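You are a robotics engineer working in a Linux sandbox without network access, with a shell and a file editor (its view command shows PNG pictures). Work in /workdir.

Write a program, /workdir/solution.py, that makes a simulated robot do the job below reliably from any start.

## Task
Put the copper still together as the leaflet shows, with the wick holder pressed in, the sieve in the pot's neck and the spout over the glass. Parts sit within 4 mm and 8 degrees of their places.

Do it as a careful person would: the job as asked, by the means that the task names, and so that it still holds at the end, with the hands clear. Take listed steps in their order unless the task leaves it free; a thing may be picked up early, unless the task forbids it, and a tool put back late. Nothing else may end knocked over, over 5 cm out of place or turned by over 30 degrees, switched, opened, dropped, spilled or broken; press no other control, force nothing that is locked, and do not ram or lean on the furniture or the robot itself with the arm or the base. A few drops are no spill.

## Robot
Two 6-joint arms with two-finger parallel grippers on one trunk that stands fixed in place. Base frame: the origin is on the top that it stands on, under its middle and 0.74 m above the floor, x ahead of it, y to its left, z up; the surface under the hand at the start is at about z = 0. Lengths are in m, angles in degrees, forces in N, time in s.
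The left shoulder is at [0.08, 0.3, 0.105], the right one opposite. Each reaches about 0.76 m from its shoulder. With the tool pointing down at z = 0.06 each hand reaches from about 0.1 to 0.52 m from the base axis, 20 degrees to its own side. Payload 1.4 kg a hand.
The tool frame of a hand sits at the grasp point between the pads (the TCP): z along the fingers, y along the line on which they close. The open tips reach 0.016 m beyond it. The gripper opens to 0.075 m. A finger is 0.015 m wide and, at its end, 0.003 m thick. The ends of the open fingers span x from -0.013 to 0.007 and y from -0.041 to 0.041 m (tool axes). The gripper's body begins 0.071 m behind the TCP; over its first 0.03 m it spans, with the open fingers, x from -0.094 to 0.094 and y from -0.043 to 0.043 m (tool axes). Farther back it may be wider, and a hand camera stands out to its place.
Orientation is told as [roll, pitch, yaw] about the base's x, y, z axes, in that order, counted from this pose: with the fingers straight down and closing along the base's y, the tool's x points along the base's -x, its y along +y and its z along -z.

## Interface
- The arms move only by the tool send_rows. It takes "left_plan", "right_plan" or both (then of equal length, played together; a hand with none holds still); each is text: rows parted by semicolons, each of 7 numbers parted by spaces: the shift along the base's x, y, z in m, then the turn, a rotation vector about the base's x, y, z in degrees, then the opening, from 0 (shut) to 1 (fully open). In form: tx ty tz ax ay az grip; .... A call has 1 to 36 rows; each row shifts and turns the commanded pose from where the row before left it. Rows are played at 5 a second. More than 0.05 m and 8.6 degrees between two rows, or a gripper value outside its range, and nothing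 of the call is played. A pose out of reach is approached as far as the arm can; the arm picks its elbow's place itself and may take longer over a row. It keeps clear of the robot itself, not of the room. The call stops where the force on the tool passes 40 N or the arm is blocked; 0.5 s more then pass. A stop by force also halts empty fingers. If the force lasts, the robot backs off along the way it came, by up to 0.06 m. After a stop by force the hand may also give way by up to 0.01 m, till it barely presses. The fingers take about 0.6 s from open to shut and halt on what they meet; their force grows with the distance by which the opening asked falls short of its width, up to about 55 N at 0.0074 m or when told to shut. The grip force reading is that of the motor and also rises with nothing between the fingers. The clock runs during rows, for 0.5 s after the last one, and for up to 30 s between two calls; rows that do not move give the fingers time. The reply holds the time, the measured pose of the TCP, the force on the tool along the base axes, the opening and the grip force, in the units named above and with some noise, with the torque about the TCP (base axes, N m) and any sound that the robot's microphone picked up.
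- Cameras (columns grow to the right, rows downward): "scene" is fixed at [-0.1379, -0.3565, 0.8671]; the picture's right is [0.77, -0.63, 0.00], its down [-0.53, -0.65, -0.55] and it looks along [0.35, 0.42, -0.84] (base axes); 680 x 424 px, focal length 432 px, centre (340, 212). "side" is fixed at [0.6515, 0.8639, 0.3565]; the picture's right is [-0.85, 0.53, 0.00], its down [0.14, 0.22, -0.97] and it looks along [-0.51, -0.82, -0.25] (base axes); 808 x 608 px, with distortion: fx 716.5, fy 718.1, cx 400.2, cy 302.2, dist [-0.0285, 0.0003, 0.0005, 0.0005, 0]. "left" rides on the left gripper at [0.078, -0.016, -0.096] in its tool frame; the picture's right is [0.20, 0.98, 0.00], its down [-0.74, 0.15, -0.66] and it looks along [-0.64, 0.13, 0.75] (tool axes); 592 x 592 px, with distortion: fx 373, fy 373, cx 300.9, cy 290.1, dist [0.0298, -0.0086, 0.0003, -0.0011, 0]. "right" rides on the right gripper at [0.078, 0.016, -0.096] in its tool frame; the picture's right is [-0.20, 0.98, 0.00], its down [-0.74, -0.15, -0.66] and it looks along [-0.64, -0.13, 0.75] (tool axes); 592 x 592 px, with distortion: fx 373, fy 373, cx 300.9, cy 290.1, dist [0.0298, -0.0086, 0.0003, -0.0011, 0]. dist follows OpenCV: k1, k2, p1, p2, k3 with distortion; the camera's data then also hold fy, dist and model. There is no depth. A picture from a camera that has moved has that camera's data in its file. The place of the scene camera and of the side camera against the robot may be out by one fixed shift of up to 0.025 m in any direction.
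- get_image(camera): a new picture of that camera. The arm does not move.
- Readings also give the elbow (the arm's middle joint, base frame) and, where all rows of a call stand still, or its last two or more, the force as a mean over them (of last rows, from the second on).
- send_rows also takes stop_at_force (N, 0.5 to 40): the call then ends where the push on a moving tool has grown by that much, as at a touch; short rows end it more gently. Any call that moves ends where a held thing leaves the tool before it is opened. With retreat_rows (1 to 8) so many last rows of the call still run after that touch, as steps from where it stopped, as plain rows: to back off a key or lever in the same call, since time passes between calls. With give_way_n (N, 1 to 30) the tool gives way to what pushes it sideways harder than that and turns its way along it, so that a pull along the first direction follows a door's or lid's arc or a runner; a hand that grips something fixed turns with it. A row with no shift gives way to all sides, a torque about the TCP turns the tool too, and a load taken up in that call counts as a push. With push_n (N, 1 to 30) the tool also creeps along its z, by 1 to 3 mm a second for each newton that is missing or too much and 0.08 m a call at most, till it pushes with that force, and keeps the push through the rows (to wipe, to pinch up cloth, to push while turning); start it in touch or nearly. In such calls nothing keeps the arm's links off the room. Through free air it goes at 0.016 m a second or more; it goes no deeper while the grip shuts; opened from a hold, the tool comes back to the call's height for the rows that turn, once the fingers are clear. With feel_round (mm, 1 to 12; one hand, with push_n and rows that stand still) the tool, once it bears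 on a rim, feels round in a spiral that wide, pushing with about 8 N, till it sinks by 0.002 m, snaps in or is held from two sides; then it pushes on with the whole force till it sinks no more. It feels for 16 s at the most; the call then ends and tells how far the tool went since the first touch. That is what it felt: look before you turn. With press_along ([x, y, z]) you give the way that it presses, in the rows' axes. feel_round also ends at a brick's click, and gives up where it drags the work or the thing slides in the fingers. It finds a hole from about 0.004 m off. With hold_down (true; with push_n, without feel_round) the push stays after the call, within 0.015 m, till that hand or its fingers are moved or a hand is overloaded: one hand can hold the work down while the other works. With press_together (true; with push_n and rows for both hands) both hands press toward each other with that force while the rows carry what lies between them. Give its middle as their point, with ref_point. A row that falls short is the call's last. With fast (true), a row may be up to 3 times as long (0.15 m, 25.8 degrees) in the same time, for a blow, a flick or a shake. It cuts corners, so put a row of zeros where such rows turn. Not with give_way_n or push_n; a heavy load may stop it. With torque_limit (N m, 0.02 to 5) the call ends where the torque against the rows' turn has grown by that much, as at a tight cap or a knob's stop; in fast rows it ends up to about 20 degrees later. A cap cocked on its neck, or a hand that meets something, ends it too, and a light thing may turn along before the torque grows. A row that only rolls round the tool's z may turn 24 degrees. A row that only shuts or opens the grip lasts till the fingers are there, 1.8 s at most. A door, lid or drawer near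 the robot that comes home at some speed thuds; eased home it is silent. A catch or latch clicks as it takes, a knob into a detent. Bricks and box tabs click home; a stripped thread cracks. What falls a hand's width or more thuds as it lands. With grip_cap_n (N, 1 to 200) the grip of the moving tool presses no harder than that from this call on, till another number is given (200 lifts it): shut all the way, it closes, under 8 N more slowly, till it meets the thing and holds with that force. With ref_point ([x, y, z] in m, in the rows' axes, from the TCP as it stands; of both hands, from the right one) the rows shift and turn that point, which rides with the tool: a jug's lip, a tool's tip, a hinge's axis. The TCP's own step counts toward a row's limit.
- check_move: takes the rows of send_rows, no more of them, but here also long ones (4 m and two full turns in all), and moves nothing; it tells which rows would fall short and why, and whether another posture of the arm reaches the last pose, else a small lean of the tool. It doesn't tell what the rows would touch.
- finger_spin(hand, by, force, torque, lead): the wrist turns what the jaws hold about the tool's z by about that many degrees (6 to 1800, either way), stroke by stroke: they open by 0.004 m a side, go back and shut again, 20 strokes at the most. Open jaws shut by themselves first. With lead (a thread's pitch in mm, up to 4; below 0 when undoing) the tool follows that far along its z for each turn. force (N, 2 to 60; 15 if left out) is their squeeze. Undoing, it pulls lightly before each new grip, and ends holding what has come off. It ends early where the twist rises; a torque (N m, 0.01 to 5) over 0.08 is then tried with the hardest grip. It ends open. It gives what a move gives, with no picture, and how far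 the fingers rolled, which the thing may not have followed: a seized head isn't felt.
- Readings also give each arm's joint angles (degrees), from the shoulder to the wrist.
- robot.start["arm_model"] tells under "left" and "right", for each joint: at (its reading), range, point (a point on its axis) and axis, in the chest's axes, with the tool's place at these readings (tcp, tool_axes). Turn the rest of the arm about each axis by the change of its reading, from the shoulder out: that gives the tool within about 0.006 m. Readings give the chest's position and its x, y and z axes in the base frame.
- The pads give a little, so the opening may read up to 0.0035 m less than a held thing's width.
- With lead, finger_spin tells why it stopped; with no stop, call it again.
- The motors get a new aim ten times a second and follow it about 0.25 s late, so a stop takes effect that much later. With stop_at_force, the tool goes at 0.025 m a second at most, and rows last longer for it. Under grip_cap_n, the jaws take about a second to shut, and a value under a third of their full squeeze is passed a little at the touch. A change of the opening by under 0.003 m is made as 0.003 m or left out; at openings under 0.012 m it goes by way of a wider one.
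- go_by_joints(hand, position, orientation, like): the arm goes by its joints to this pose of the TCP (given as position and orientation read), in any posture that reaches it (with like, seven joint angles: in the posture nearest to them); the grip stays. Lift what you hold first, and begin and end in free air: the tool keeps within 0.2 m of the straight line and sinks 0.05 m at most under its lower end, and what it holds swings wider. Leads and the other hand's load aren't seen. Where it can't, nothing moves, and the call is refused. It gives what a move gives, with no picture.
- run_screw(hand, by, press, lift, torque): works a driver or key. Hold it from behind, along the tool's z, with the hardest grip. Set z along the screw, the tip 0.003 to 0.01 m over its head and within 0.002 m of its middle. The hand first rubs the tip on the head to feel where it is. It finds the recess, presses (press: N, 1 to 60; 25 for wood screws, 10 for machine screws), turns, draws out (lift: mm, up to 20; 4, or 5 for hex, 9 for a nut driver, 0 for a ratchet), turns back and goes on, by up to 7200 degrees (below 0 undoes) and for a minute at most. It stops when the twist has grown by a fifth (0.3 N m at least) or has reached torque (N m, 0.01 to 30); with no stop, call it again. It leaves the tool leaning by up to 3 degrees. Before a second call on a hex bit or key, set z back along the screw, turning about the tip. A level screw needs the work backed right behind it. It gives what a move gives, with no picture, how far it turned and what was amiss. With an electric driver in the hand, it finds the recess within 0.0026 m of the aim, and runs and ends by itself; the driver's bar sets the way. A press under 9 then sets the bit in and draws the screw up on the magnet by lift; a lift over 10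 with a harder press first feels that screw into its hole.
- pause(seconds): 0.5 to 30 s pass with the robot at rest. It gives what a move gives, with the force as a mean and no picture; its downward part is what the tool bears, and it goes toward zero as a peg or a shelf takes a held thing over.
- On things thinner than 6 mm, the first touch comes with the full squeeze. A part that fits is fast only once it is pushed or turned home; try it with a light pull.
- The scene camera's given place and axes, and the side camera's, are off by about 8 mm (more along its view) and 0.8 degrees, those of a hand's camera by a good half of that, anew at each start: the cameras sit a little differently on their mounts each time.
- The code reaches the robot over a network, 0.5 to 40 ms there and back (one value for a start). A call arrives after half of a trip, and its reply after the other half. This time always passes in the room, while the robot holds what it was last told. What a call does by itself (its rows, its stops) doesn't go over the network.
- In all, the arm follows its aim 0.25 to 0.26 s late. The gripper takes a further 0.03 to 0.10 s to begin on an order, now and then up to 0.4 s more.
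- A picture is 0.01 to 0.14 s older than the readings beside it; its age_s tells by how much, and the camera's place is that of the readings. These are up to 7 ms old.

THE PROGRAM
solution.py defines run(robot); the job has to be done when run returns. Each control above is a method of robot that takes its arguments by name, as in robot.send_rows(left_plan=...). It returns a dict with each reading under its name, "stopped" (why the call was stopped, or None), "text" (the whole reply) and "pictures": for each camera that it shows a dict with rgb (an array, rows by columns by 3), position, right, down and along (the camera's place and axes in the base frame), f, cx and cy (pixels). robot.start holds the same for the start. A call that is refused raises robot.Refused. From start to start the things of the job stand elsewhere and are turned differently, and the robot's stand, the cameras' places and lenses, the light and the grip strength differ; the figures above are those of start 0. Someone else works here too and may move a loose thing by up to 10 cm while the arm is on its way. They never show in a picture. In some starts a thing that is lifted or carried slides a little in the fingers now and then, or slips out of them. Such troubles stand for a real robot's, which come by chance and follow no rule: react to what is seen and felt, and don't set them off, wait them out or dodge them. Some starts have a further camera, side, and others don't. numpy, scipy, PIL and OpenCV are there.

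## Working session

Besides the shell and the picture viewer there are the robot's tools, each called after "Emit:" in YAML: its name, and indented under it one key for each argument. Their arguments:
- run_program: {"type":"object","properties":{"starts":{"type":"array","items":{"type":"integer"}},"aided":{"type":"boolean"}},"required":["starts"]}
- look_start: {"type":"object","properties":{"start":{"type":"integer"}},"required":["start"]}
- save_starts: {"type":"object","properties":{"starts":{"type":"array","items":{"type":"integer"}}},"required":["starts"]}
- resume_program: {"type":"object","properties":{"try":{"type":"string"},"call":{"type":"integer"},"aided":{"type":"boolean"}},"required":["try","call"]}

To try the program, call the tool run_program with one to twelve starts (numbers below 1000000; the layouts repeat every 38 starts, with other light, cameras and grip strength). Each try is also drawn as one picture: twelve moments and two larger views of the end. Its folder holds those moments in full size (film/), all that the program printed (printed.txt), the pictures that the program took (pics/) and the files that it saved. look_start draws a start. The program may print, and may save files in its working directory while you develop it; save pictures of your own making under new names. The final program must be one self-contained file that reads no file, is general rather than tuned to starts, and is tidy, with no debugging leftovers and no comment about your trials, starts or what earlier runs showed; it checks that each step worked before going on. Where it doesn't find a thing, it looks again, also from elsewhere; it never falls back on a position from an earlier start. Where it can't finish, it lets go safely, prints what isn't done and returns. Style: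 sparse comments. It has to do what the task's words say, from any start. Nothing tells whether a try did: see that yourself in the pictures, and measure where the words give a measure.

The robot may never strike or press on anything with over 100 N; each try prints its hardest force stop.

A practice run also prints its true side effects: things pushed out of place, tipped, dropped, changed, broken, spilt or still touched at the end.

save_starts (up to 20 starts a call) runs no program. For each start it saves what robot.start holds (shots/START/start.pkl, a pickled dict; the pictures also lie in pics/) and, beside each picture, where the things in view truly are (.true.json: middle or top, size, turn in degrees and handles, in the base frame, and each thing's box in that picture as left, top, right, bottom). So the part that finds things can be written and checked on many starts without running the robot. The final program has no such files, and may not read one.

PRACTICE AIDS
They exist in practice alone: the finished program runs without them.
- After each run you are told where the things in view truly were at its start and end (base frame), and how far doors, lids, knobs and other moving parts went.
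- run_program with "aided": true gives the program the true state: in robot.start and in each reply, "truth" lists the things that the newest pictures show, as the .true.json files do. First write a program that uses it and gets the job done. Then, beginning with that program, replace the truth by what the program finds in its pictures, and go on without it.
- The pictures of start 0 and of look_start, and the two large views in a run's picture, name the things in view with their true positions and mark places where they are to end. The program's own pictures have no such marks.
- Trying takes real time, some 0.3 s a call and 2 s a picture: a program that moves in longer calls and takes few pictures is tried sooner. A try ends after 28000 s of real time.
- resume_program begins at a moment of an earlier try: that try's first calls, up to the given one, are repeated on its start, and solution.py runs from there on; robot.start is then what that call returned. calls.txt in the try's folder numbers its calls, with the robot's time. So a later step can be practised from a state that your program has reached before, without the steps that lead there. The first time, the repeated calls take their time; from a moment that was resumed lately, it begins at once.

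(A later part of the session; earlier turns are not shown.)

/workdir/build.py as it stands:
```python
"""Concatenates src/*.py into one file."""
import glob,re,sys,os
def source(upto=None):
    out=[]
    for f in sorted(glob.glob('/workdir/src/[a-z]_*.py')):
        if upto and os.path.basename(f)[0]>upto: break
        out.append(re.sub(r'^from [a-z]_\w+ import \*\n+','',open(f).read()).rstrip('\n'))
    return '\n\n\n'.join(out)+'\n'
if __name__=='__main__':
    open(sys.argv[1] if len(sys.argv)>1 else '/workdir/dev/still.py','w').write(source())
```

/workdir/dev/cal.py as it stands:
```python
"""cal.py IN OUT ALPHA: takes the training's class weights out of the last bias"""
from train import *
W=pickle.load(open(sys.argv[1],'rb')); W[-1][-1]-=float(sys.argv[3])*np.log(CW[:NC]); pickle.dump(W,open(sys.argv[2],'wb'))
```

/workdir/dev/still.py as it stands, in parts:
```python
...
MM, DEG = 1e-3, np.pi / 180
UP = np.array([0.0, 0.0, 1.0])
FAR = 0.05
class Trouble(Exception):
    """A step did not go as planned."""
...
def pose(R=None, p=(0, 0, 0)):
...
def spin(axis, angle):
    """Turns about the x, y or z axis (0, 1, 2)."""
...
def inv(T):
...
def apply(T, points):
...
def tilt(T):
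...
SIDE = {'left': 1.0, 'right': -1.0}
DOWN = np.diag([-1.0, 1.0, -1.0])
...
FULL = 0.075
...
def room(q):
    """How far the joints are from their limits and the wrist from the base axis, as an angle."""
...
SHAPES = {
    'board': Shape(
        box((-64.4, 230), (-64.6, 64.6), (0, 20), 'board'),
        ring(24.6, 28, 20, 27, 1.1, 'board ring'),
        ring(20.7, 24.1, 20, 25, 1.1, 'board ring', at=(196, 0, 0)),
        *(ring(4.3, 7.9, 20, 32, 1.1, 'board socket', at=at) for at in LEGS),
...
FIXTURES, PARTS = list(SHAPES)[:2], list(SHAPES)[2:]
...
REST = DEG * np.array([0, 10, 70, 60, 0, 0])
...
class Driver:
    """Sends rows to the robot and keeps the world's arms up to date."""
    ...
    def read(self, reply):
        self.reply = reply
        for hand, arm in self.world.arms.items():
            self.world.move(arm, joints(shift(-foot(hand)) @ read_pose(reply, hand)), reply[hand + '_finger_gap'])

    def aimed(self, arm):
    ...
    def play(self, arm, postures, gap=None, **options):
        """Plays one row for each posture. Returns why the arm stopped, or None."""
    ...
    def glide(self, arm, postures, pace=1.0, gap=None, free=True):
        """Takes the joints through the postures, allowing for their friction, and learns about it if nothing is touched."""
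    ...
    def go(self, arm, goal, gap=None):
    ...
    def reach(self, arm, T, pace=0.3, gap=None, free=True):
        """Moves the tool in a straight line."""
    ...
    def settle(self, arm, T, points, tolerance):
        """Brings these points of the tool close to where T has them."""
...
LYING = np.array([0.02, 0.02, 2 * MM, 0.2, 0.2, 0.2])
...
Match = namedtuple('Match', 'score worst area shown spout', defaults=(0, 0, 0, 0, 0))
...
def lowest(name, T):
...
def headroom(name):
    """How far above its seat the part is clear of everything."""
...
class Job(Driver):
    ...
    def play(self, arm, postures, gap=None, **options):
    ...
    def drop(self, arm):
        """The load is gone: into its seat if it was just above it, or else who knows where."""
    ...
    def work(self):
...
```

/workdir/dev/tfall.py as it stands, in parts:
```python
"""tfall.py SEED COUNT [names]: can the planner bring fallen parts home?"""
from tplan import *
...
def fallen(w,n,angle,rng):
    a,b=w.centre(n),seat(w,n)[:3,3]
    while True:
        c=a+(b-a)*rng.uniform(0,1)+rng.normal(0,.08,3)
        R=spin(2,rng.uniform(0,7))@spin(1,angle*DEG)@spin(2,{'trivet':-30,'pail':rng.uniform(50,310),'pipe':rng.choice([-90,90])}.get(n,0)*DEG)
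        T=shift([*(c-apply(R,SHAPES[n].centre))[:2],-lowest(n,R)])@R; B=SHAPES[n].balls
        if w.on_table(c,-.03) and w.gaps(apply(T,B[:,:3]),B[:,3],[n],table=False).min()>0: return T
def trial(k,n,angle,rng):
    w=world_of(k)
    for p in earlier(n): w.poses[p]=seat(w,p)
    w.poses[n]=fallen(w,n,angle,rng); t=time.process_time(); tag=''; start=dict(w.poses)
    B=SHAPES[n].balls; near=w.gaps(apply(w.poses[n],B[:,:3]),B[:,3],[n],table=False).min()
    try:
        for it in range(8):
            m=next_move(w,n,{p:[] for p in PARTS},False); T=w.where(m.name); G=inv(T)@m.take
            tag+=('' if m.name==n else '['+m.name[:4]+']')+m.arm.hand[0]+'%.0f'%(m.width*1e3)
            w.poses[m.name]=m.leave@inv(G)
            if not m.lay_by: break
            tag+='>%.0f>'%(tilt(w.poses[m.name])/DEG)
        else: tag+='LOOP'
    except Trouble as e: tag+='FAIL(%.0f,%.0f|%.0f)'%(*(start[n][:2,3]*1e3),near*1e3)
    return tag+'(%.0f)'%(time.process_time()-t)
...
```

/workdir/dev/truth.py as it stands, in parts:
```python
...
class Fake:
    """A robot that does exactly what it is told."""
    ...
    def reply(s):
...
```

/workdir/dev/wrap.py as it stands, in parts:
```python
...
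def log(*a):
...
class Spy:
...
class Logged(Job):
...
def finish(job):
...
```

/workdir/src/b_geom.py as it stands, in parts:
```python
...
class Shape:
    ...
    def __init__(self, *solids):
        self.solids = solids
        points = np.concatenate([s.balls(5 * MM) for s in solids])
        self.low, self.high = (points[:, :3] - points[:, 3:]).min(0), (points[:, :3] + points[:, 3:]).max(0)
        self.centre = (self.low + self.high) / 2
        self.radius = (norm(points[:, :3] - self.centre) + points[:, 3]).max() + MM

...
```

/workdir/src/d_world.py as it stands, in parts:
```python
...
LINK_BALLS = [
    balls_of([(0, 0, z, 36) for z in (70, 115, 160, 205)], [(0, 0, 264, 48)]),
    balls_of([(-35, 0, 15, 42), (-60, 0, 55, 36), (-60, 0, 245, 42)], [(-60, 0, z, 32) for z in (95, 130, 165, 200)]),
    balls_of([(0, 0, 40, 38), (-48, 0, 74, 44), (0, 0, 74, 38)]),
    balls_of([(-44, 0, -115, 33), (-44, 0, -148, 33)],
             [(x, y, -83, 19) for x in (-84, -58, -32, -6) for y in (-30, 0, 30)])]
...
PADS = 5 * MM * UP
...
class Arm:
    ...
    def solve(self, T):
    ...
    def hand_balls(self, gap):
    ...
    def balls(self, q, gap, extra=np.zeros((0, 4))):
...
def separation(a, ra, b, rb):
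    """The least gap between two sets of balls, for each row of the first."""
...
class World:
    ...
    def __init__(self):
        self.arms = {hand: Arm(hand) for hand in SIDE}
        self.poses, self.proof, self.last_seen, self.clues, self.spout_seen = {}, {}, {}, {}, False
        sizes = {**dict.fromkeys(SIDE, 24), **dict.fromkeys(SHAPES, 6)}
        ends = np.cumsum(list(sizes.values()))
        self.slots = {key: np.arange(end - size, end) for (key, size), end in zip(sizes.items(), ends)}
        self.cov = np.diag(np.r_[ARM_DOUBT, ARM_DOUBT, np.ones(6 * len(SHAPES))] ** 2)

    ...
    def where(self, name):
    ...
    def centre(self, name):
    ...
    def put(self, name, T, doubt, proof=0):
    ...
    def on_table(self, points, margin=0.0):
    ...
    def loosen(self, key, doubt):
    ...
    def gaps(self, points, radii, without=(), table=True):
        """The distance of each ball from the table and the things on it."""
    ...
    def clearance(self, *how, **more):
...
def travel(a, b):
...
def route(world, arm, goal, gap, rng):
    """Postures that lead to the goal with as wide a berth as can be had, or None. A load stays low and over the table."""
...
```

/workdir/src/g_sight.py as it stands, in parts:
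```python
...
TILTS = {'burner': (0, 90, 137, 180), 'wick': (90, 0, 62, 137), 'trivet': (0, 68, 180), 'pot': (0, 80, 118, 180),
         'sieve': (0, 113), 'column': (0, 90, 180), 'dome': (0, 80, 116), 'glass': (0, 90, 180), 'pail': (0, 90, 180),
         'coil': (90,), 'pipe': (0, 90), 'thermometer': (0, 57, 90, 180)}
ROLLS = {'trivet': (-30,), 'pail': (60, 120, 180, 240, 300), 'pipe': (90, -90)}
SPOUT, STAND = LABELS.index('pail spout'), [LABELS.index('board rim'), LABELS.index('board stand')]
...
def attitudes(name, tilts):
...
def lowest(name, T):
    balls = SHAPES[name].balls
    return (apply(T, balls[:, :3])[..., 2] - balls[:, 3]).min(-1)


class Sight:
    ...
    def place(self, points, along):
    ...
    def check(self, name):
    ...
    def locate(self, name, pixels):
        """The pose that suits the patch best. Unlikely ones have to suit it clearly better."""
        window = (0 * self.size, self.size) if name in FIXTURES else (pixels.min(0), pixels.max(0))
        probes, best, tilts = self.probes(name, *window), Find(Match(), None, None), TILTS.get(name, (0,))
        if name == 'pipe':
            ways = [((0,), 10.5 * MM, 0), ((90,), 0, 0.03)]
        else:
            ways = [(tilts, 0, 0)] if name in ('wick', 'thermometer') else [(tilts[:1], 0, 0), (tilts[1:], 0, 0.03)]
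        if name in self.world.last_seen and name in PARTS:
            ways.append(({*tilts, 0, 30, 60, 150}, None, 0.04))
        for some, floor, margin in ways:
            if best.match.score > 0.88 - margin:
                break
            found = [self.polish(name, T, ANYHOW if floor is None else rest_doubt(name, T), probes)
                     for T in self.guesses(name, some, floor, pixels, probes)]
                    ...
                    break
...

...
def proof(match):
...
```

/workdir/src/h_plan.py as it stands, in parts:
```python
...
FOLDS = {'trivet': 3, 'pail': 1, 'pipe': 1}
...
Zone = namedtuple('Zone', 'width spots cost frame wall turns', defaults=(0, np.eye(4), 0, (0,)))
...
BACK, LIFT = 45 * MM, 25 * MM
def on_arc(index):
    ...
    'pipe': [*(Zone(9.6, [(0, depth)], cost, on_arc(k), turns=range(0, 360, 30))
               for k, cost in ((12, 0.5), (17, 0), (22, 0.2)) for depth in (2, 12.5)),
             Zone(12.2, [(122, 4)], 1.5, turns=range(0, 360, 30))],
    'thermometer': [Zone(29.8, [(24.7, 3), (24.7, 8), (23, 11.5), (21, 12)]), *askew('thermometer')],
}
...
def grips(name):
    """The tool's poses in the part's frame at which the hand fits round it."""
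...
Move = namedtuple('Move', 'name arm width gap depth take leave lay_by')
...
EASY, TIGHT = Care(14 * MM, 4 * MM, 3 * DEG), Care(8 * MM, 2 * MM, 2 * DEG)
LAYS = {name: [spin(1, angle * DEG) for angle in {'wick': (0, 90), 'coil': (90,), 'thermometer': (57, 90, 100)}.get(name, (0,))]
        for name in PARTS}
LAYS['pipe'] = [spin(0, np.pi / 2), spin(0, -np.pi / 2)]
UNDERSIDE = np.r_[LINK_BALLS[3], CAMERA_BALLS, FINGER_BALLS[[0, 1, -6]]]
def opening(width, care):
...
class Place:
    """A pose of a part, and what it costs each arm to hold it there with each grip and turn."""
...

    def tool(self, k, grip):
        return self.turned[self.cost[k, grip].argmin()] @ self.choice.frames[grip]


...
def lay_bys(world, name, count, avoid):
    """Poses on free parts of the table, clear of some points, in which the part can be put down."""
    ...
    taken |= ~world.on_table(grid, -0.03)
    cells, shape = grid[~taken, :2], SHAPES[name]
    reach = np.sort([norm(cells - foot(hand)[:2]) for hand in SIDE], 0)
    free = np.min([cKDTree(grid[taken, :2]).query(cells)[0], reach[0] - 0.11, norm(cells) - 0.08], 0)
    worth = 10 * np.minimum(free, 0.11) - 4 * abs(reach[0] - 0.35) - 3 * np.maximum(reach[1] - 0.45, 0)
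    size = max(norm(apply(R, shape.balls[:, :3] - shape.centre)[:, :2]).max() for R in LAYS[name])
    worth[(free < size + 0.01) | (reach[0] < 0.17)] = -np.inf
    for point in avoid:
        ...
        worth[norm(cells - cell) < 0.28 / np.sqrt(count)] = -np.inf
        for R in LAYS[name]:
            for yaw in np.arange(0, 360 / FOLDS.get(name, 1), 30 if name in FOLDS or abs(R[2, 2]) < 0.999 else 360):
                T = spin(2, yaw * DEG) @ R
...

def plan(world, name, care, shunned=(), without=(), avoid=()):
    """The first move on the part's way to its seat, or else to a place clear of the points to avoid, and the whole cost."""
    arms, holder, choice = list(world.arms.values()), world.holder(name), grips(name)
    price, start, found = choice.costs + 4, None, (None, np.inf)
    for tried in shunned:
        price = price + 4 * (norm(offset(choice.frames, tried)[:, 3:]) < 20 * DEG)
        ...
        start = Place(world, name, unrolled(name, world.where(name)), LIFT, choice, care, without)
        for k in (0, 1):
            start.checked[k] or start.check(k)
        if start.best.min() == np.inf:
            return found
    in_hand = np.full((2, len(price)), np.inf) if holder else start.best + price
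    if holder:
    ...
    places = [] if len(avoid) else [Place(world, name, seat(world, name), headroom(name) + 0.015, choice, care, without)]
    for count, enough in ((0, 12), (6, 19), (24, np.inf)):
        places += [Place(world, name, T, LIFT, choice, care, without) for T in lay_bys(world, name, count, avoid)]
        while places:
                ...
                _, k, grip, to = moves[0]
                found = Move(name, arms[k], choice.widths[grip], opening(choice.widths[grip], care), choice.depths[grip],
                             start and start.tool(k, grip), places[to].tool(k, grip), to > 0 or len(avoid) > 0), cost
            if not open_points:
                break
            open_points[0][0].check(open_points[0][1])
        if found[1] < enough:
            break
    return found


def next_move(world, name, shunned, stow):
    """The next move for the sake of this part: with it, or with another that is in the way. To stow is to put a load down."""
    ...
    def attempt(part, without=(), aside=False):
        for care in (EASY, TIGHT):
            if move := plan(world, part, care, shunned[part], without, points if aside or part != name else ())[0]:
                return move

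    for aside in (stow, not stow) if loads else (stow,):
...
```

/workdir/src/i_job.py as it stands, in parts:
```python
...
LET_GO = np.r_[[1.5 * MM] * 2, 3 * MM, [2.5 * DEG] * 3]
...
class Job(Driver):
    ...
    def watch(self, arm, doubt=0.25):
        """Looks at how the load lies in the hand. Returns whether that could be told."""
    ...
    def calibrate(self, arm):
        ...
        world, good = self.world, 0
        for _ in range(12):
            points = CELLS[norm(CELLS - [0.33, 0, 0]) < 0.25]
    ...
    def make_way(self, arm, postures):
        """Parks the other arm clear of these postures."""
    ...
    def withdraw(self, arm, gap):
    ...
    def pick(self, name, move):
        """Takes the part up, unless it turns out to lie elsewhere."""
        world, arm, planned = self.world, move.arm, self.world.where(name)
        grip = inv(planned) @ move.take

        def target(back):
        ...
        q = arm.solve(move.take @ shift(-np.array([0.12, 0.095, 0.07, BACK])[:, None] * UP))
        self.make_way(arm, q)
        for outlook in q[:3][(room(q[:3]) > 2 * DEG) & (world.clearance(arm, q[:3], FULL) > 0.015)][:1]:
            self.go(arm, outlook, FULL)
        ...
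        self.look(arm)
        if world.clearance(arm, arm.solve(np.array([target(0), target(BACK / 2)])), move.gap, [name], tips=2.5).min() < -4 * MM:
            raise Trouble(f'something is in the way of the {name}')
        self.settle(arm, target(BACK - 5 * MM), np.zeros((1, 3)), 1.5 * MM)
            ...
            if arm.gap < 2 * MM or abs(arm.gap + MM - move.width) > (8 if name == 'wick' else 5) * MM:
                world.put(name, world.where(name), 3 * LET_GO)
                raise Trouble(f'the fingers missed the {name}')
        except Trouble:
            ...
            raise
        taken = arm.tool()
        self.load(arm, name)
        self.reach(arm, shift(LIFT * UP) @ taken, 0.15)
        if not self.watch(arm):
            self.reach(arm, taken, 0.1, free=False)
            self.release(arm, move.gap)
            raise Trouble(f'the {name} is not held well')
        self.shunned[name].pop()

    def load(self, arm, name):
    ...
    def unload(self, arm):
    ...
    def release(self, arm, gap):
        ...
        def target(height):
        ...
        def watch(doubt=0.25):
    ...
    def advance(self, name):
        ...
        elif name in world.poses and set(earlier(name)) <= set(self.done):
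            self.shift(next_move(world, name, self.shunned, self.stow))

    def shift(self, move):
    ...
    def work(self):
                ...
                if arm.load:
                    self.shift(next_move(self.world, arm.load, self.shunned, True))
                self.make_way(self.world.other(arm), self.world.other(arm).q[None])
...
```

```bash
cd /workdir; cp -r src tmp/src_before_handover; python3 - <<'EOF'
import re
def sub(f,a,b,c=1):
    s=open('src/'+f).read(); assert s.count(a)>=1,(f,a); open('src/'+f,'w').write(s.replace(a,b) if c==0 else s.replace(a,b,c))
sub('g_sight.py',"'dome': (0, 80, 116)","'dome': (0, 70, 108)")
sub('g_sight.py',"'pipe': (0, 90), 'thermometer'","'pipe': (0, 94), 'thermometer'")
sub('g_sight.py',"((90,), 0, 0.03)]","(tilts[1:], 0, 0.03)]")
sub('d_world.py',"self.poses, self.proof, self.last_seen, self.clues, self.spout_seen = {}, {}, {}, {}, False",
 "self.poses, self.proof, self.last_seen, self.clues, self.rested, self.spout_seen = {}, {}, {}, {}, {}, False")
sub('h_plan.py',"""    cells, shape = grid[~taken, :2], SHAPES[name]
""","""    cells, shape, lays = grid[~taken, :2], SHAPES[name], LAYS[name]
    if len(avoid) and world.holder(name) and abs(tilt(np.array(lays)) - tilt(world.rested[name])).min() > 10 * DEG:
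        lays = [*lays, pose(world.rested[name][:3, :3])]
""")
sub('h_plan.py',"for R in LAYS[name])\n    worth[(free","for R in lays)\n    worth[(free")
sub('h_plan.py',"        for R in LAYS[name]:\n            for yaw","        for R in lays:\n            for yaw")
sub('h_plan.py','''def plan(world, name, care, shunned=(), without=(), avoid=()):
    """The first move on the part's way to its seat, or else to a place clear of the points to avoid, and the whole cost."""
    arms, holder, choice = list(world.arms.values()), world.holder(name), grips(name)
    price, start, found = choice.costs + 4, None, (None, np.inf)
''','''def hands_apart(arms, frames, widths, care):
    """Whether two hands fit round one part together, and each can draw back from it."""
    a, b = (np.r_[arm.hand_balls(width), arm.hand_balls(opening(width, care))] for arm, width in zip(arms, widths))
    between = shift(np.array([0, 0.02, 0])[:, None] * UP) @ inv(frames[0]) @ frames[1] @ shift(-np.array([0, 0, 0.02])[:, None] * UP)
    return separation(apply(between, b[:, :3]), 1.4 * b[:, 3], a[:, :3], 1.4 * a[:, 3]).min() > care.clearance / 2


def meeting(world, name, arms, frames, care, rng):
    """The cost of the best pose in mid-air at which both arms can hold the part with these grips, and that pose."""
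    T = pose(Rotation.random(1500, rng).as_matrix(), rng.uniform([0.12, -0.3, 0.08], [0.5, 0.3, 0.28], (1500, 3)))
    T = T[world.on_table(T[:, :3, 3], -0.05)] @ shift(-SHAPES[name].centre)
    for arm, frame in zip(arms, frames):
        T = T[room(arm.solve(T @ frame)) > 2 * care.room]
    q = [arm.solve(T @ frame @ shift(-np.array([0, BACK])[:, None, None] * UP)) for arm, frame in zip(arms, frames)]
    spare, shape = np.minimum(*map(room, q)).min(0), SHAPES[name].balls
    if not len(T):
        return np.inf, None
    (a, ra), (b, rb) = (arm.balls(postures[0], FULL) for arm, postures in zip(arms, q))
    links_end = sum(map(len, LINK_BALLS[:3]))
    clear = np.min([separation(a, ra, b[:, :links_end], rb[:links_end]), separation(b, rb, a[:, :links_end], ra[:links_end]),
                    world.gaps(apply(T, shape[:, :3]), shape[:, 3], [name]).min(1),
                    *(world.clearance(arm, some, FULL, [name], alone=True) for arm, both in zip(arms, q) for some in both)], 0)
    cost = 3 * np.maximum(1 - spare / (20 * DEG), 0) ** 2 + 3 * np.maximum(1 - clear / FAR, 0) ** 2 + 5 * T[:, 2, 3]
    cost[(spare < 2 * care.room) | (clear < 0.02)] = np.inf
    return cost.min(), T[cost.argmin()]


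def hand_over(world, name, choice, care, holding, finishing, rng):
    """A pass from hand to hand, given what each grip costs before and after it: the giver, both grips and both tools' poses."""
    arms, count, found = list(world.arms.values()), FOLDS.get(name, 24), []
    cost = holding[:, :, None] + finishing[::-1, None]
    if cost.min() == np.inf:
        return None
    odds = np.exp((cost.min() - cost) / 2).ravel()
    for k, i, j in zip(*np.unravel_index(rng.choice(len(odds), 2000, p=odds / odds.sum()), cost.shape)):
        pair, frames = (arms[k], arms[1 - k]), (choice.frames[i], spin(2, 2 * np.pi * rng.integers(count) / count) @ choice.frames[j])
        if frames[0][:3, 2] @ frames[1][:3, 2] < 0.4 and hands_apart(pair, frames, choice.widths[[i, j]], care):
            found.append((*meeting(world, name, pair, frames, care, rng), k, i, j, frames))
        if len(found) > 150 or sum(option[0] < np.inf for option in found) > 15:
            break
    price, T, k, i, j, frames = min(found, key=lambda option: option[0] + cost[option[2:5]], default=[np.inf] * 6)
    return (k, i, j, T @ frames[0], T @ frames[1]) if price < np.inf else None


def plan(world, name, care, shunned=(), without=(), avoid=(), rng=None):
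    """The first move on the part's way to its seat, or else to a place clear of the points to avoid. With rng, by a hand-over."""
    arms, holder, choice = list(world.arms.values()), world.holder(name), grips(name)
    price, start, found = choice.costs + 4, None, (None, np.inf)

    def move(k, grip, take, leave, lay_by):
        return Move(name, arms[k], choice.widths[grip], opening(choice.widths[grip], care), choice.depths[grip], take, leave, lay_by)

''')
sub('h_plan.py',"""        if start.best.min() == np.inf:
            return found
""","""        if start.best.min() == np.inf:
            return None
""")
sub('h_plan.py',"""    for count, enough in ((0, 12), (6, 19), (24, np.inf)):
""","""    if rng:
        places += [Place(world, name, T, LIFT, choice, care) for T in lay_bys(world, name, 6, ()) if T[2, 2] > 0.999]
        finishing = np.min([place.checked_best() + 8 * (place is not places[0]) for place in places], 0) + price
        if not (way := hand_over(world, name, choice, care, in_hand, finishing, rng)):
            return None
        k, i, j, giving, taking = way
        return move(1 - k, j, taking, giving, True) if holder else move(k, i, start.tool(k, i), giving, True)
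    for count, enough in ((0, 12), (6, 19), (24, np.inf)):
""")
sub('h_plan.py',"""        for k in (0, 1):
            start.checked[k] or start.check(k)
        if start.best.min() == np.inf:""","""        if start.checked_best().min() == np.inf:""")
sub('h_plan.py',"""    def tool(self, k, grip):""","""    def checked_best(self):
        for k in (0, 1):
            if not self.checked[k]:
                self.check(k)
        return self.best

    def tool(self, k, grip):""")
sub('h_plan.py',"""                found = Move(name, arms[k], choice.widths[grip], opening(choice.widths[grip], care), choice.depths[grip],
                             start and start.tool(k, grip), places[to].tool(k, grip), to > 0 or len(avoid) > 0), cost
""","""                found = move(k, grip, start and start.tool(k, grip), places[to].tool(k, grip), to > 0 or len(avoid) > 0), cost
""")
sub('h_plan.py',"""        if found[1] < enough:
            break
    return found
""","""        if found[1] < enough:
            break
    return found[0]
""")
sub('h_plan.py',"def next_move(world, name, shunned, stow):","def next_move(world, name, shunned, stow, rng):")
sub('h_plan.py',"""        for care in (EASY, TIGHT):
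            if move := plan(world, part, care, shunned[part], without, points if aside or part != name else ())[0]:
                return move
""","""        avoid = points if aside or part != name else ()
        for chance in (None,) if len(avoid) else (None, rng):
            for care in (EASY, TIGHT):
                if move := plan(world, part, care, shunned[part], without, avoid, chance):
                    return move
""")
sub('i_job.py',"self.shunned, self.stow))","self.shunned, self.stow, self.rng))")
sub('i_job.py',"self.shunned, True))","self.shunned, True, self.rng))")
sub('i_job.py','''        """Takes the part up, unless it turns out to lie elsewhere."""
        world, arm, planned = self.world, move.arm, self.world.where(name)
        grip = inv(planned) @ move.take
''','''        """Takes the part up, or from the other hand, unless it turns out to lie elsewhere."""
        world, arm, giver = self.world, move.arm, self.world.holder(name)
        planned = move.leave @ world.poses[name] if giver else world.poses[name]
        grip = inv(planned) @ move.take
''')
sub('i_job.py',"""        self.make_way(arm, q)
        for outlook""","""        if giver:
            self.make_way(giver, giver.solve(move.leave[None]))
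            self.go(giver, giver.solve(move.leave))
            self.settle(giver, move.leave, [PADS], 2 * MM)
            self.watch(giver)
        else:
            self.make_way(arm, q)
        for outlook""")
sub('i_job.py',"""        if world.clearance(arm, arm.solve(np.array([target(0), target(BACK / 2)])), move.gap, [name], tips=2.5).min() < -4 * MM:
""","""        way = arm.solve(np.array([target(0), target(BACK / 2)]))
        if world.clearance(arm, way, move.gap, [name], alone=True, tips=2.5).min() < -4 * MM:
""")
sub('i_job.py',"""                world.put(name, world.where(name), 3 * LET_GO)
                raise Trouble(f'the fingers missed""","""                world.loosen(name, 3 * LET_GO)
                world.proof[name] = 0
                raise Trouble(f'the fingers missed""")
sub('i_job.py',"""        taken = arm.tool()
        self.load(arm, name)
        self.reach(arm, shift(LIFT * UP) @ taken, 0.15)
        if not self.watch(arm):
            self.reach(arm, taken, 0.1, free=False)
            self.release(arm, move.gap)
            raise Trouble(f'the {name} is not held well')
        self.shunned[name].pop()
""","""        if giver:
            self.load(arm, self.unload(giver))
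            self.withdraw(giver, opening(giver.gap + MM, TIGHT))
            self.watch(arm, 1)
        else:
            taken, world.rested[name] = arm.tool(), world.poses[name]
            self.load(arm, name)
            self.reach(arm, shift(LIFT * UP) @ taken, 0.15)
            if not self.watch(arm):
                self.reach(arm, taken, 0.1, free=False)
                self.release(arm, move.gap)
                raise Trouble(f'the {name} is not held well')
        self.shunned[name].pop()
""")
EOF
python3 build.py; cd dev; python3 - <<'EOF'
s=open('tfall.py').read()
a=s.index("            m=next_move"); b=s.index("        else: tag+='LOOP'")
s=s[:a]+"""            m=next_move(w,n,{p:[] for p in PARTS},False,rng); giver=w.holder(m.name)
            if not m.arm.load:
                T=m.leave@w.poses[m.name] if giver else w.poses[m.name]
                if giver: giver.load=None; giver.q=REST; tag+='~'
                else: w.rested[m.name]=T
                tag+=('' if m.name==n else '['+m.name[:4]+']')+m.arm.hand[0]+'%.0f'%(m.width*1e3)
                w.poses[m.name]=inv(m.take)@T; m.arm.load=m.name; m.arm.q=m.arm.solve(m.take); m.arm.gap=m.width-MM
            else:
                w.poses[m.name]=m.leave@w.poses[m.name]; m.arm.load=None; m.arm.q=REST; m.arm.gap=FULL
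                if not m.lay_by: break
                tag+='>%.0f>'%(tilt(w.poses[m.name])/DEG)
"""+s[b:]
open('tfall.py','w').write(s.replace('range(8)','range(12)'))
EOF
(timeout 560 python3 tfall.py 0 5 burner trivet pot sieve column > ../tmp/f1.log 2>&1 &); timeout 560 python3 tfall.py 0 5 dome glass pail pipe; cat ../tmp/f1.log
```

```text
dome 108 l19(0) r19(0) l19(0) l59~r19(2) l19(0)
glass 90 r40~l40>0>r40(4) r40~l40>0>r40(4) r40(0) r40~l40>0>r40(4) FAIL(327,-221|1)(0)
glass 180 r40~l40>0>r40(5) r40~l40>0>r40(6) r40~l40>0>r40(4) r40~l40(4) l40~r40(4)
pail 89 l71~r4(10) r71~l4>0>r4(10) r71(0) l71>0>l4(1) r71>0>r4(2)
pipe 94 FAIL(425,-301|7)(0) r10~l12(2) FAIL(319,-48|7)(0) FAIL(320,-154|10)(0) FAIL(114,-163|17)(0)
burner 137 l48~r48(3) l48~r48(3) l48~r48(3) l48~r48(3) l48~r48(3)
burner 180 l48~r48(3) r48~l48(4) l48~r48(3) l48~r48(3) l48~r48(3)
burner 90 l48~r48(3) r48~l48(4) l48(0) l48~r48(3) l48(0)
trivet 68 r10(0) r10>0>l10(1) r10>0>l10(5) [colu]r48>0>r10(1) r10(0)
```

```bash
cd /workdir/dev; cat ../tmp/f1.log | tail -n +5; python3 - <<'EOF'
from tfall import *
B=SHAPES['pipe']
for roll in(90,-90):
  for a in (90,92,93,94,95):
    R=spin(1,a*DEG)@spin(2,roll*DEG); T=shift([0,0,-lowest('pipe',R)])@R
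    print(roll,a,(apply(T,B.solids[2].path[[2,7,12,17,22,28,33,38]])[:,2]*1e3).round(1),apply(T,[[0,0,.094],[.13,0,.013],[0,0,.13]])[:,2]*1e3,apply(T,np.array([.065,0,.0663]))[2]*1e3)
print(B.solids[2].path[[2,7,12,17,22,28,33,38]]*1e3)
EOF
grep -h "FELL pipe" ../runs/027*/log.txt
```

```text
trivet 180 l7~r10(5) l7~r10(4) r7~l10(4) l7~r10(5) l7~r10(4)
90 90 [7.3 7.3 7.3 7.3 7.3 7.3 7.3 7.3] [7.28319985 7.28319985 7.28319985] 7.283199846221449
90 92 [5.3 4.9 4.8 4.8 5.1 5.8 6.7 7.9] [5.61739477 8.444254   4.36101289] 6.584110825708184
90 93 [5.5 5.  4.8 4.9 5.3 6.3 7.7 9.5] [ 6.02578091 10.26499336  4.14168648] 7.475486896065603
90 94 [ 5.7  5.1  4.8  4.9  5.5  6.8  8.6 11. ] [ 6.43379366 12.08406804  3.92256061] 8.366047987196458
90 95 [ 6.   5.2  4.8  4.9  5.6  7.3  9.5 12.6] [ 6.84130875 13.90092391  3.70370201] 9.255522825565325
-90 90 [7.3 7.3 7.3 7.3 7.3 7.3 7.3 7.3] [7.28319985 7.28319985 7.28319985] 7.283199846221433
-90 92 [7.  6.7 6.5 6.6 6.8 7.5 8.4 9.6] [ 7.33111236 10.1579716   6.07473048] 8.297828421373618
-90 93 [ 6.8  6.3  6.1  6.2  6.6  7.6  9.  10.8] [ 7.35172241 11.59093486  5.46762798] 8.801428396250657
-90 94 [ 6.7  6.   5.7  5.8  6.4  7.8  9.5 11.9] [ 7.37009305 13.02036742  4.85885999] 9.302347370776843
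-90 95 [ 6.5  5.7  5.3  5.5  6.2  7.9 10.1 13.1] [ 7.38621869 14.44583385  4.24861195] 9.800432760180032
[[  6.37824643   0.         103.83913754]
 [ 25.72668454   0.         113.29754885]
 [ 48.18643605   0.         117.65607647]
 [ 71.57017482   0.         116.14599538]
 [ 93.69057469   0.         107.99858056]
 [115.48769197   0.          88.37803739]
 [127.12935822   0.          62.92257624]
 [130.50824188   0.          28.36986126]]
FELL pipe [ 470. -334.   77.] tilt 0
FELL pipe [385. 266.  10.] tilt 94
FELL pipe [319. 301.  10.] tilt 94
FELL pipe [244. 599.  10.] tilt 94
FELL pipe [223. 552.  10.] tilt 94
FELL pipe [353. 495.  10.] tilt 94
```

```bash
cd /workdir; cat > dev/ed.py <<'EOF'
def sub(f,a,b):
    p='/workdir/src/'+f; s=open(p).read(); assert s.count(a)==1,(f,s.count(a),a); open(p,'w').write(s.replace(a,b))
EOF
cd dev; python3 - <<'EOF'
from ed import sub
sub('b_geom.py',"        points = np.concatenate([s.balls(5 * MM) for s in solids])\n","        self.skin = points = np.concatenate([s.balls(5 * MM) for s in solids])\n")
sub('g_sight.py',"""    balls = SHAPES[name].balls
    return (apply(T, balls[:, :3])[..., 2] - balls[:, 3]).min(-1)""","""    skin = SHAPES[name].skin
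    return (T[..., 2, :3] @ skin[:, :3].T - skin[:, 3]).min(-1) + T[..., 2, 3]""")
sub('g_sight.py',"'pipe': (90, -90)}","'pipe': (87.3, -87.3)}")
sub('h_plan.py',"""               for k, cost in ((12, 0.5), (17, 0), (22, 0.2)) for depth in (2, 12.5)),
             Zone(12.2, [(122, 4)], 1.5, turns=range(0, 360, 30))],""","""               for k, cost in ((12, 0.5), (17, 0), (22, 0.2)) for depth in (2, 12.5)),
             *(Zone(9.6, [(0, 12.5)], 2.5, on_arc(k), turns=(90, 270)) for k in (7, 28, 33)),
             Zone(12.2, [(122, 4), (122, 11)], 1.5, turns=range(0, 360, 30))],""")
sub('h_plan.py',"LAYS['pipe'] = [spin(0, np.pi / 2), spin(0, -np.pi / 2)]","LAYS['pipe'] = attitudes('pipe', [94])")
s=open('tfall.py').read().replace("rng.choice([-90,90])","rng.choice([-87.3,87.3])"); open('tfall.py','w').write(s)
EOF
cd ..; python3 build.py; cd dev; python3 - <<'EOF'
from tfall import *
B=SHAPES['pipe']
for R in LAYS['pipe']:
    T=shift([0,0,-lowest('pipe',R)])@R
    print((apply(T,B.solids[2].path[[2,7,12,17,22,28,33,38]])[:,2]*1e3).round(1),apply(T,[[0,0,.094],[.13,0,.013],[0,0,.13]])[:,2]*1e3,apply(T,np.array([.065,0,.0663]))[2]*1e3)
print(on_arc(17).round(2))
EOF
python3 tpick.py 0 24 pipe; timeout 400 python3 tfall.py 0 10 pipe; tail -n +6 ../tmp/f1.log
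```

```text
[9.7 8.1 6.8 5.8 5.3 5.6 6.9 9.1] [10.66570826 10.20706141  8.15447521] 9.543501969252354
[9.7 8.1 6.8 5.8 5.3 5.6 6.9 9.1] [10.66570826 10.20706141  8.15447521] 9.543501969252354
[[-0.2   0.    0.98  0.07]
 [ 0.    1.    0.    0.  ]
 [-0.98  0.   -0.2   0.12]
 [ 0.    0.    0.    1.  ]]
pipe 94 791 grips; ok 22 (476,5|13) (586,-429|10)
pipe 94 r10~l10(4) r10(0) r10(4) r10~l12(5) l10~r10(4) r10~l12(5) r10~l10(6) r10(0) r10~l10(4) r10(0)
pot 118 FAIL(521,234|24)(0) l48(0) l48~r48>0>l48(3) l48~r48>0>l48(5) l48(0)
sieve 113 l40~r12(3) l40~r12(3) FAIL(304,64|7)(0) l40~r12(3) r40~l12(3)
column 90 l48(0) r48(0) l48(0) r48(0) l48(0)
column 180 l48~r48(3) r48~l48(3) l48~r48(3) l48~r48(3) l48~r48(3)
```

```bash
cd /workdir/dev; cat > slips.py <<'EOF'
"""Development only: the job, with some parts let fall on their way."""
from wrap import *
import wrap
class Slippy(Logged):
    def insert(s,name,move):
        if name not in s.todrop: return super().insert(name,move)
        s.todrop.remove(name); arm,w,rng=move.arm,s.world,s.rng; load=(name,w.poses[name])
        goal=arm.solve(shift((headroom(name)+.015)*UP)@move.leave); s.make_way(arm,goal[None])
        P=np.array([arm.q]+(route(w,arm,goal,arm.gap,rng) or [])); D=np.r_[0,np.cumsum(travel(P[1:],P[:-1]))]; u=rng.uniform(.2,.7)*D[-1]
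        s.glide(arm,[*P[1:][D[1:]<u],np.array([np.interp(u,D,x) for x in P.T])],.6)
        if name in('burner','trivet','sieve','column','dome','glass','pail'):
            n=4000; tool=spin(2,rng.uniform(-2,2,n))@spin(1,rng.uniform(-1.9,.9,n))@spin(0,rng.normal(0,.8,n))@pose(DOWN)@spin(2,rng.uniform(-2,2,n))
            T=tool@load[1]; T[:,:3,3]+=w.centre(name)*[1,1,0]+rng.normal(0,.05,(n,3))*[1,1,0]-apply(T,SHAPES[name].centre[None])[:,0]
            T[:,2,3]+=rng.uniform(.02,.07,n)-lowest(name,T); q=arm.solve(T@inv(load[1])); ok=(room(q)>.08)&(abs(tool[:,2,1])<.4)&w.on_table(T[:,:3,3],-.08)
            q=q[ok][np.argsort(abs(tilt(T[ok])-rng.choice([85,100,150])*DEG))][:300]
            for g in q[w.clearance(arm,q,FULL,load=load)>.012][:3] if len(q) else []:
                try: s.go(arm,g); break
                except Trouble as t:
                    log('!!',t)
                    if not arm.load: raise
        log('HARNESS',name,'tilt %.0f at'%(tilt(w.where(name))/DEG),w.centre(name)*1e3)
        Driver.play(s,arm,[s.aimed(arm)]*4,FULL); s.drop(arm)
        raise Trouble('harness let the %s fall'%name)
def run(robot,snap=None,todrop=None):
    spy=Spy(robot); k=int(os.getcwd().split('start')[-1]) if 'start' in os.getcwd() else 0
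    if snap: job=pickle.load(open(snap,'rb')); job.robot=spy; job.reply=robot.start
    else: job=Slippy(spy); job.todrop=list(todrop(k))
    try: job.work()
    except Exception: log(traceback.format_exc()); print(traceback.format_exc()[-400:])
    finish(job)
EOF
cat > dry.py <<'EOF'
"""dry run of the job on a fake robot that sees nothing wrong"""
from slips import *
import collections,tfall,sys
os.chdir('../tmp'); open('log.txt','w')
job=pickle.load(open('../runs/026_start204/end.pkl','rb')); job.__class__=Slippy; job.todrop=sys.argv[1:]; w=job.world; w.rested={}; w.spout_seen=True
fresh=Job(Fake())
for a,b in((job,fresh),(w,fresh.world)):
    for k,v in b.__dict__.items(): a.__dict__.setdefault(k,v)
class F(Fake):
    n=0; pics=0; width={}
    def send_rows(s,**kw):
        r=super().send_rows(**kw)
        for h in SIDE:
            if s.g[h]==0: r[h+'_finger_gap']=s.width[h]-MM
        return r
r=F(); r.T=dict(job.aim); job.robot=r; job.reply=r.reply(); rng=np.random.default_rng(1)
def look(s,arm,*a,**k):
    for n in PARTS:
        if n not in w.poses:
            w.poses[n]=shift(w.last_seen[n]); w.put(n,tfall.fallen(w,n,tfall.FELL[n][0],rng),LYING,1); w.spout_seen=True
        w.proof[n]=1
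    s.matches=collections.defaultdict(lambda:Match(1),{n:Match(1) for n in PARTS}); return s.matches
Logged.look=look
Logged.press=lambda s,n:setattr(s,'pressed',True)
pick=Logged.pick
def p(s,n,m): r.width[m.arm.hand]=m.width; return pick(s,n,m)
Logged.pick=p
job.work(); print(r.calls,'%.0f'%r.t,'%.1f'%time.process_time(),job.done)
EOF
timeout 500 python3 dry.py burner sieve glass pipe pail; grep -v ADVANCE ../tmp/log.txt | cut -c1-110 | grep -v '^  \(release\|inspect\|pick\|insert\|lay\)' | head -80
```

```text
  plan burner left w 48 gap 62 d 11 seat lean 0 0 0.3sTraceback (most recent call last):
  File "/workdir/dev/dry.py", line 28, in <module>
    job.work(); print(r.calls,'%.0f'%r.t,'%.1f'%time.process_time(),job.done)
    ~~~~~~~~^^
  File "/workdir/dev/still.py", line 2344, in work
    self.assemble()
    ~~~~~~~~~~~~~^^
  File "/workdir/dev/still.py", line 2335, in assemble
    self.advance(todo[0])
    ~~~~~~~~~~~~^^^^^^^^^
  File "/workdir/dev/wrap.py", line 48, in advance
    s.focus=name; os.makedirs('snaps',exist_ok=True); pickle.dump(s,open('snaps/%04d_%s.pkl'%(s.robot.n,name),'wb'))
                                                      ~~~~~~~~~~~^^^^^^^^^^^^^^^^^^^^^^^^^^^^^^^^^^^^^^^^^^^^^^^^^^^
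AttributeError: Can't get local object 'look.<locals>.<lambda>'
```

```bash
cd /workdir/dev; sed -i 's/s.matches=collections.defaultdict(lambda:Match(1),{n:Match(1) for n in PARTS})/s.matches={n:Match(1) for n in SHAPES}/' dry.py; timeout 500 python3 dry.py burner sieve glass pipe pail; grep -v ADVANCE ../tmp/log.txt | cut -c1-110 | grep -v '^  \(release\|inspect\|pick\|insert\|lay\)' | head -80
```

```text
307 491 38.1 ['burner', 'wick', 'trivet', 'pot', 'sieve', 'column', 'dome', 'glass', 'pail', 'coil', 'pipe', 'thermometer']
  plan burner left w 48 gap 62 d 11 seat lean 0 0 0.3s
  plan burner left w 48 gap 62 d 0 seat lean None 0 0.1s
HARNESS burner tilt 77 at [228.6  21.5  88.8]
  drop left
  forget burner
!! harness let the burner fall
  plan burner left w 48 gap 62 d 8 lay lean 27 55 1.8s
  plan burner right w 48 gap 62 d 11 lay lean 64 69 1.5s
  plan burner right w 48 gap 62 d 0 seat lean None 22 0.1s
  plan wick right w 22 gap 36 d 11 lay lean 6 0 8.5s
  plan wick right w 22 gap 36 d 0 lay lean None 0 6.8s
  plan wick right w 22 gap 36 d 11 seat lean 30 60 0.2s
  plan wick right w 22 gap 36 d 0 seat lean None 60 0.1s
  plan trivet left w 10 gap 24 d 3 seat lean 15 15 0.1s
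  plan trivet left w 10 gap 24 d 0 seat lean None 15 0.0s
  plan pot left w 48 gap 62 d 6 seat lean 30 30 0.1s
  plan pot left w 48 gap 62 d 0 seat lean None 30 0.0s
  plan sieve right w 12 gap 26 d 11 seat lean 30 30 0.2s
  plan sieve right w 12 gap 26 d 0 seat lean None 30 0.0s
HARNESS sieve tilt 76 at [143.1 190.   65.9]
  drop right
  forget sieve
!! harness let the sieve fall
  plan sieve left w 40 gap 54 d 10 lay lean 24 80 1.4s
  plan sieve right w 12 gap 26 d 9 lay lean 58 50 1.4s
  plan sieve right w 12 gap 26 d 0 seat lean None 30 0.0s
  plan column right w 48 gap 62 d 0 seat lean 30 30 0.1s
  plan column right w 48 gap 62 d 0 seat lean None 30 0.0s
  plan dome left w 19 gap 33 d 9 seat lean 45 45 0.1s
  plan dome left w 19 gap 33 d 0 seat lean None 45 0.0s
  plan glass right w 40 gap 54 d 0 seat lean 45 45 0.2s
  plan glass right w 40 gap 54 d 0 seat lean None 45 0.1s
HARNESS glass tilt 86 at [ 263.1 -193.    59.2]
  drop right
  forget glass
!! harness let the glass fall
  plan glass left w 40 gap 54 d 6 lay lean 45 68 2.2s
  plan glass right w 40 gap 54 d 6 lay lean 72 61 2.2s
  plan glass right w 40 gap 54 d 0 seat lean None 30 0.1s
  plan pail right w 4 gap 24 d 7 seat lean 23 22 0.1s
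  plan pail right w 4 gap 24 d 0 seat lean None 22 0.0s
HARNESS pail tilt 86 at [ 241.8 -380.4   89. ]
  drop right
  forget pail
!! harness let the pail fall
  plan pail right w 71 gap 75 d 5 seat lean 41 52 0.0s
  plan pail right w 71 gap 75 d 0 seat lean None 52 0.0s
  plan coil right w 18 gap 32 d 10 seat lean 38 52 0.2s
  plan coil right w 18 gap 32 d 0 seat lean None 53 0.0s
  plan pipe right w 10 gap 24 d 2 seat lean 71 71 0.3s
  plan pipe right w 10 gap 24 d 0 seat lean None 71 0.0s
HARNESS pipe tilt 10 at [ 508.8 -197.5  190.9]
  drop right
  forget pipe
!! harness let the pipe fall
  plan pipe right w 10 gap 18 d 12 seat lean 18 89 0.7s
  plan pipe right w 10 gap 24 d 0 seat lean None 89 0.0s
  plan thermometer right w 32 gap 46 d 12 seat lean 41 41 0.2s
  plan thermometer right w 32 gap 46 d 0 seat lean None 41 0.1s
  review
!! the still is put together
```

```bash
cd /workdir; cat > solution.py <<'EOF'
import sys; sys.path.insert(0,'/workdir/dev')
import slips
D={215:'burner dome pipe',216:'sieve glass thermometer',217:'trivet column pail',219:'wick dome coil pipe',220:'column glass pipe',221:'sieve pail pot'}
def run(robot): slips.run(robot,todrop=lambda k:D.get(k,'').split())
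EOF
cd dev; python3 cal.py ../data/ema.pkl ../data/w.pkl 0.7; tail -1 ../tmp/h0.log; mv ../data/new/*.pkl ../data/ 2>/dev/null; free -m
```

```text
4474 pictures
               total        used        free      shared  buff/cache   available
Mem:            3984         815        2287          13        1136        3169
Swap:              0           0           0
```

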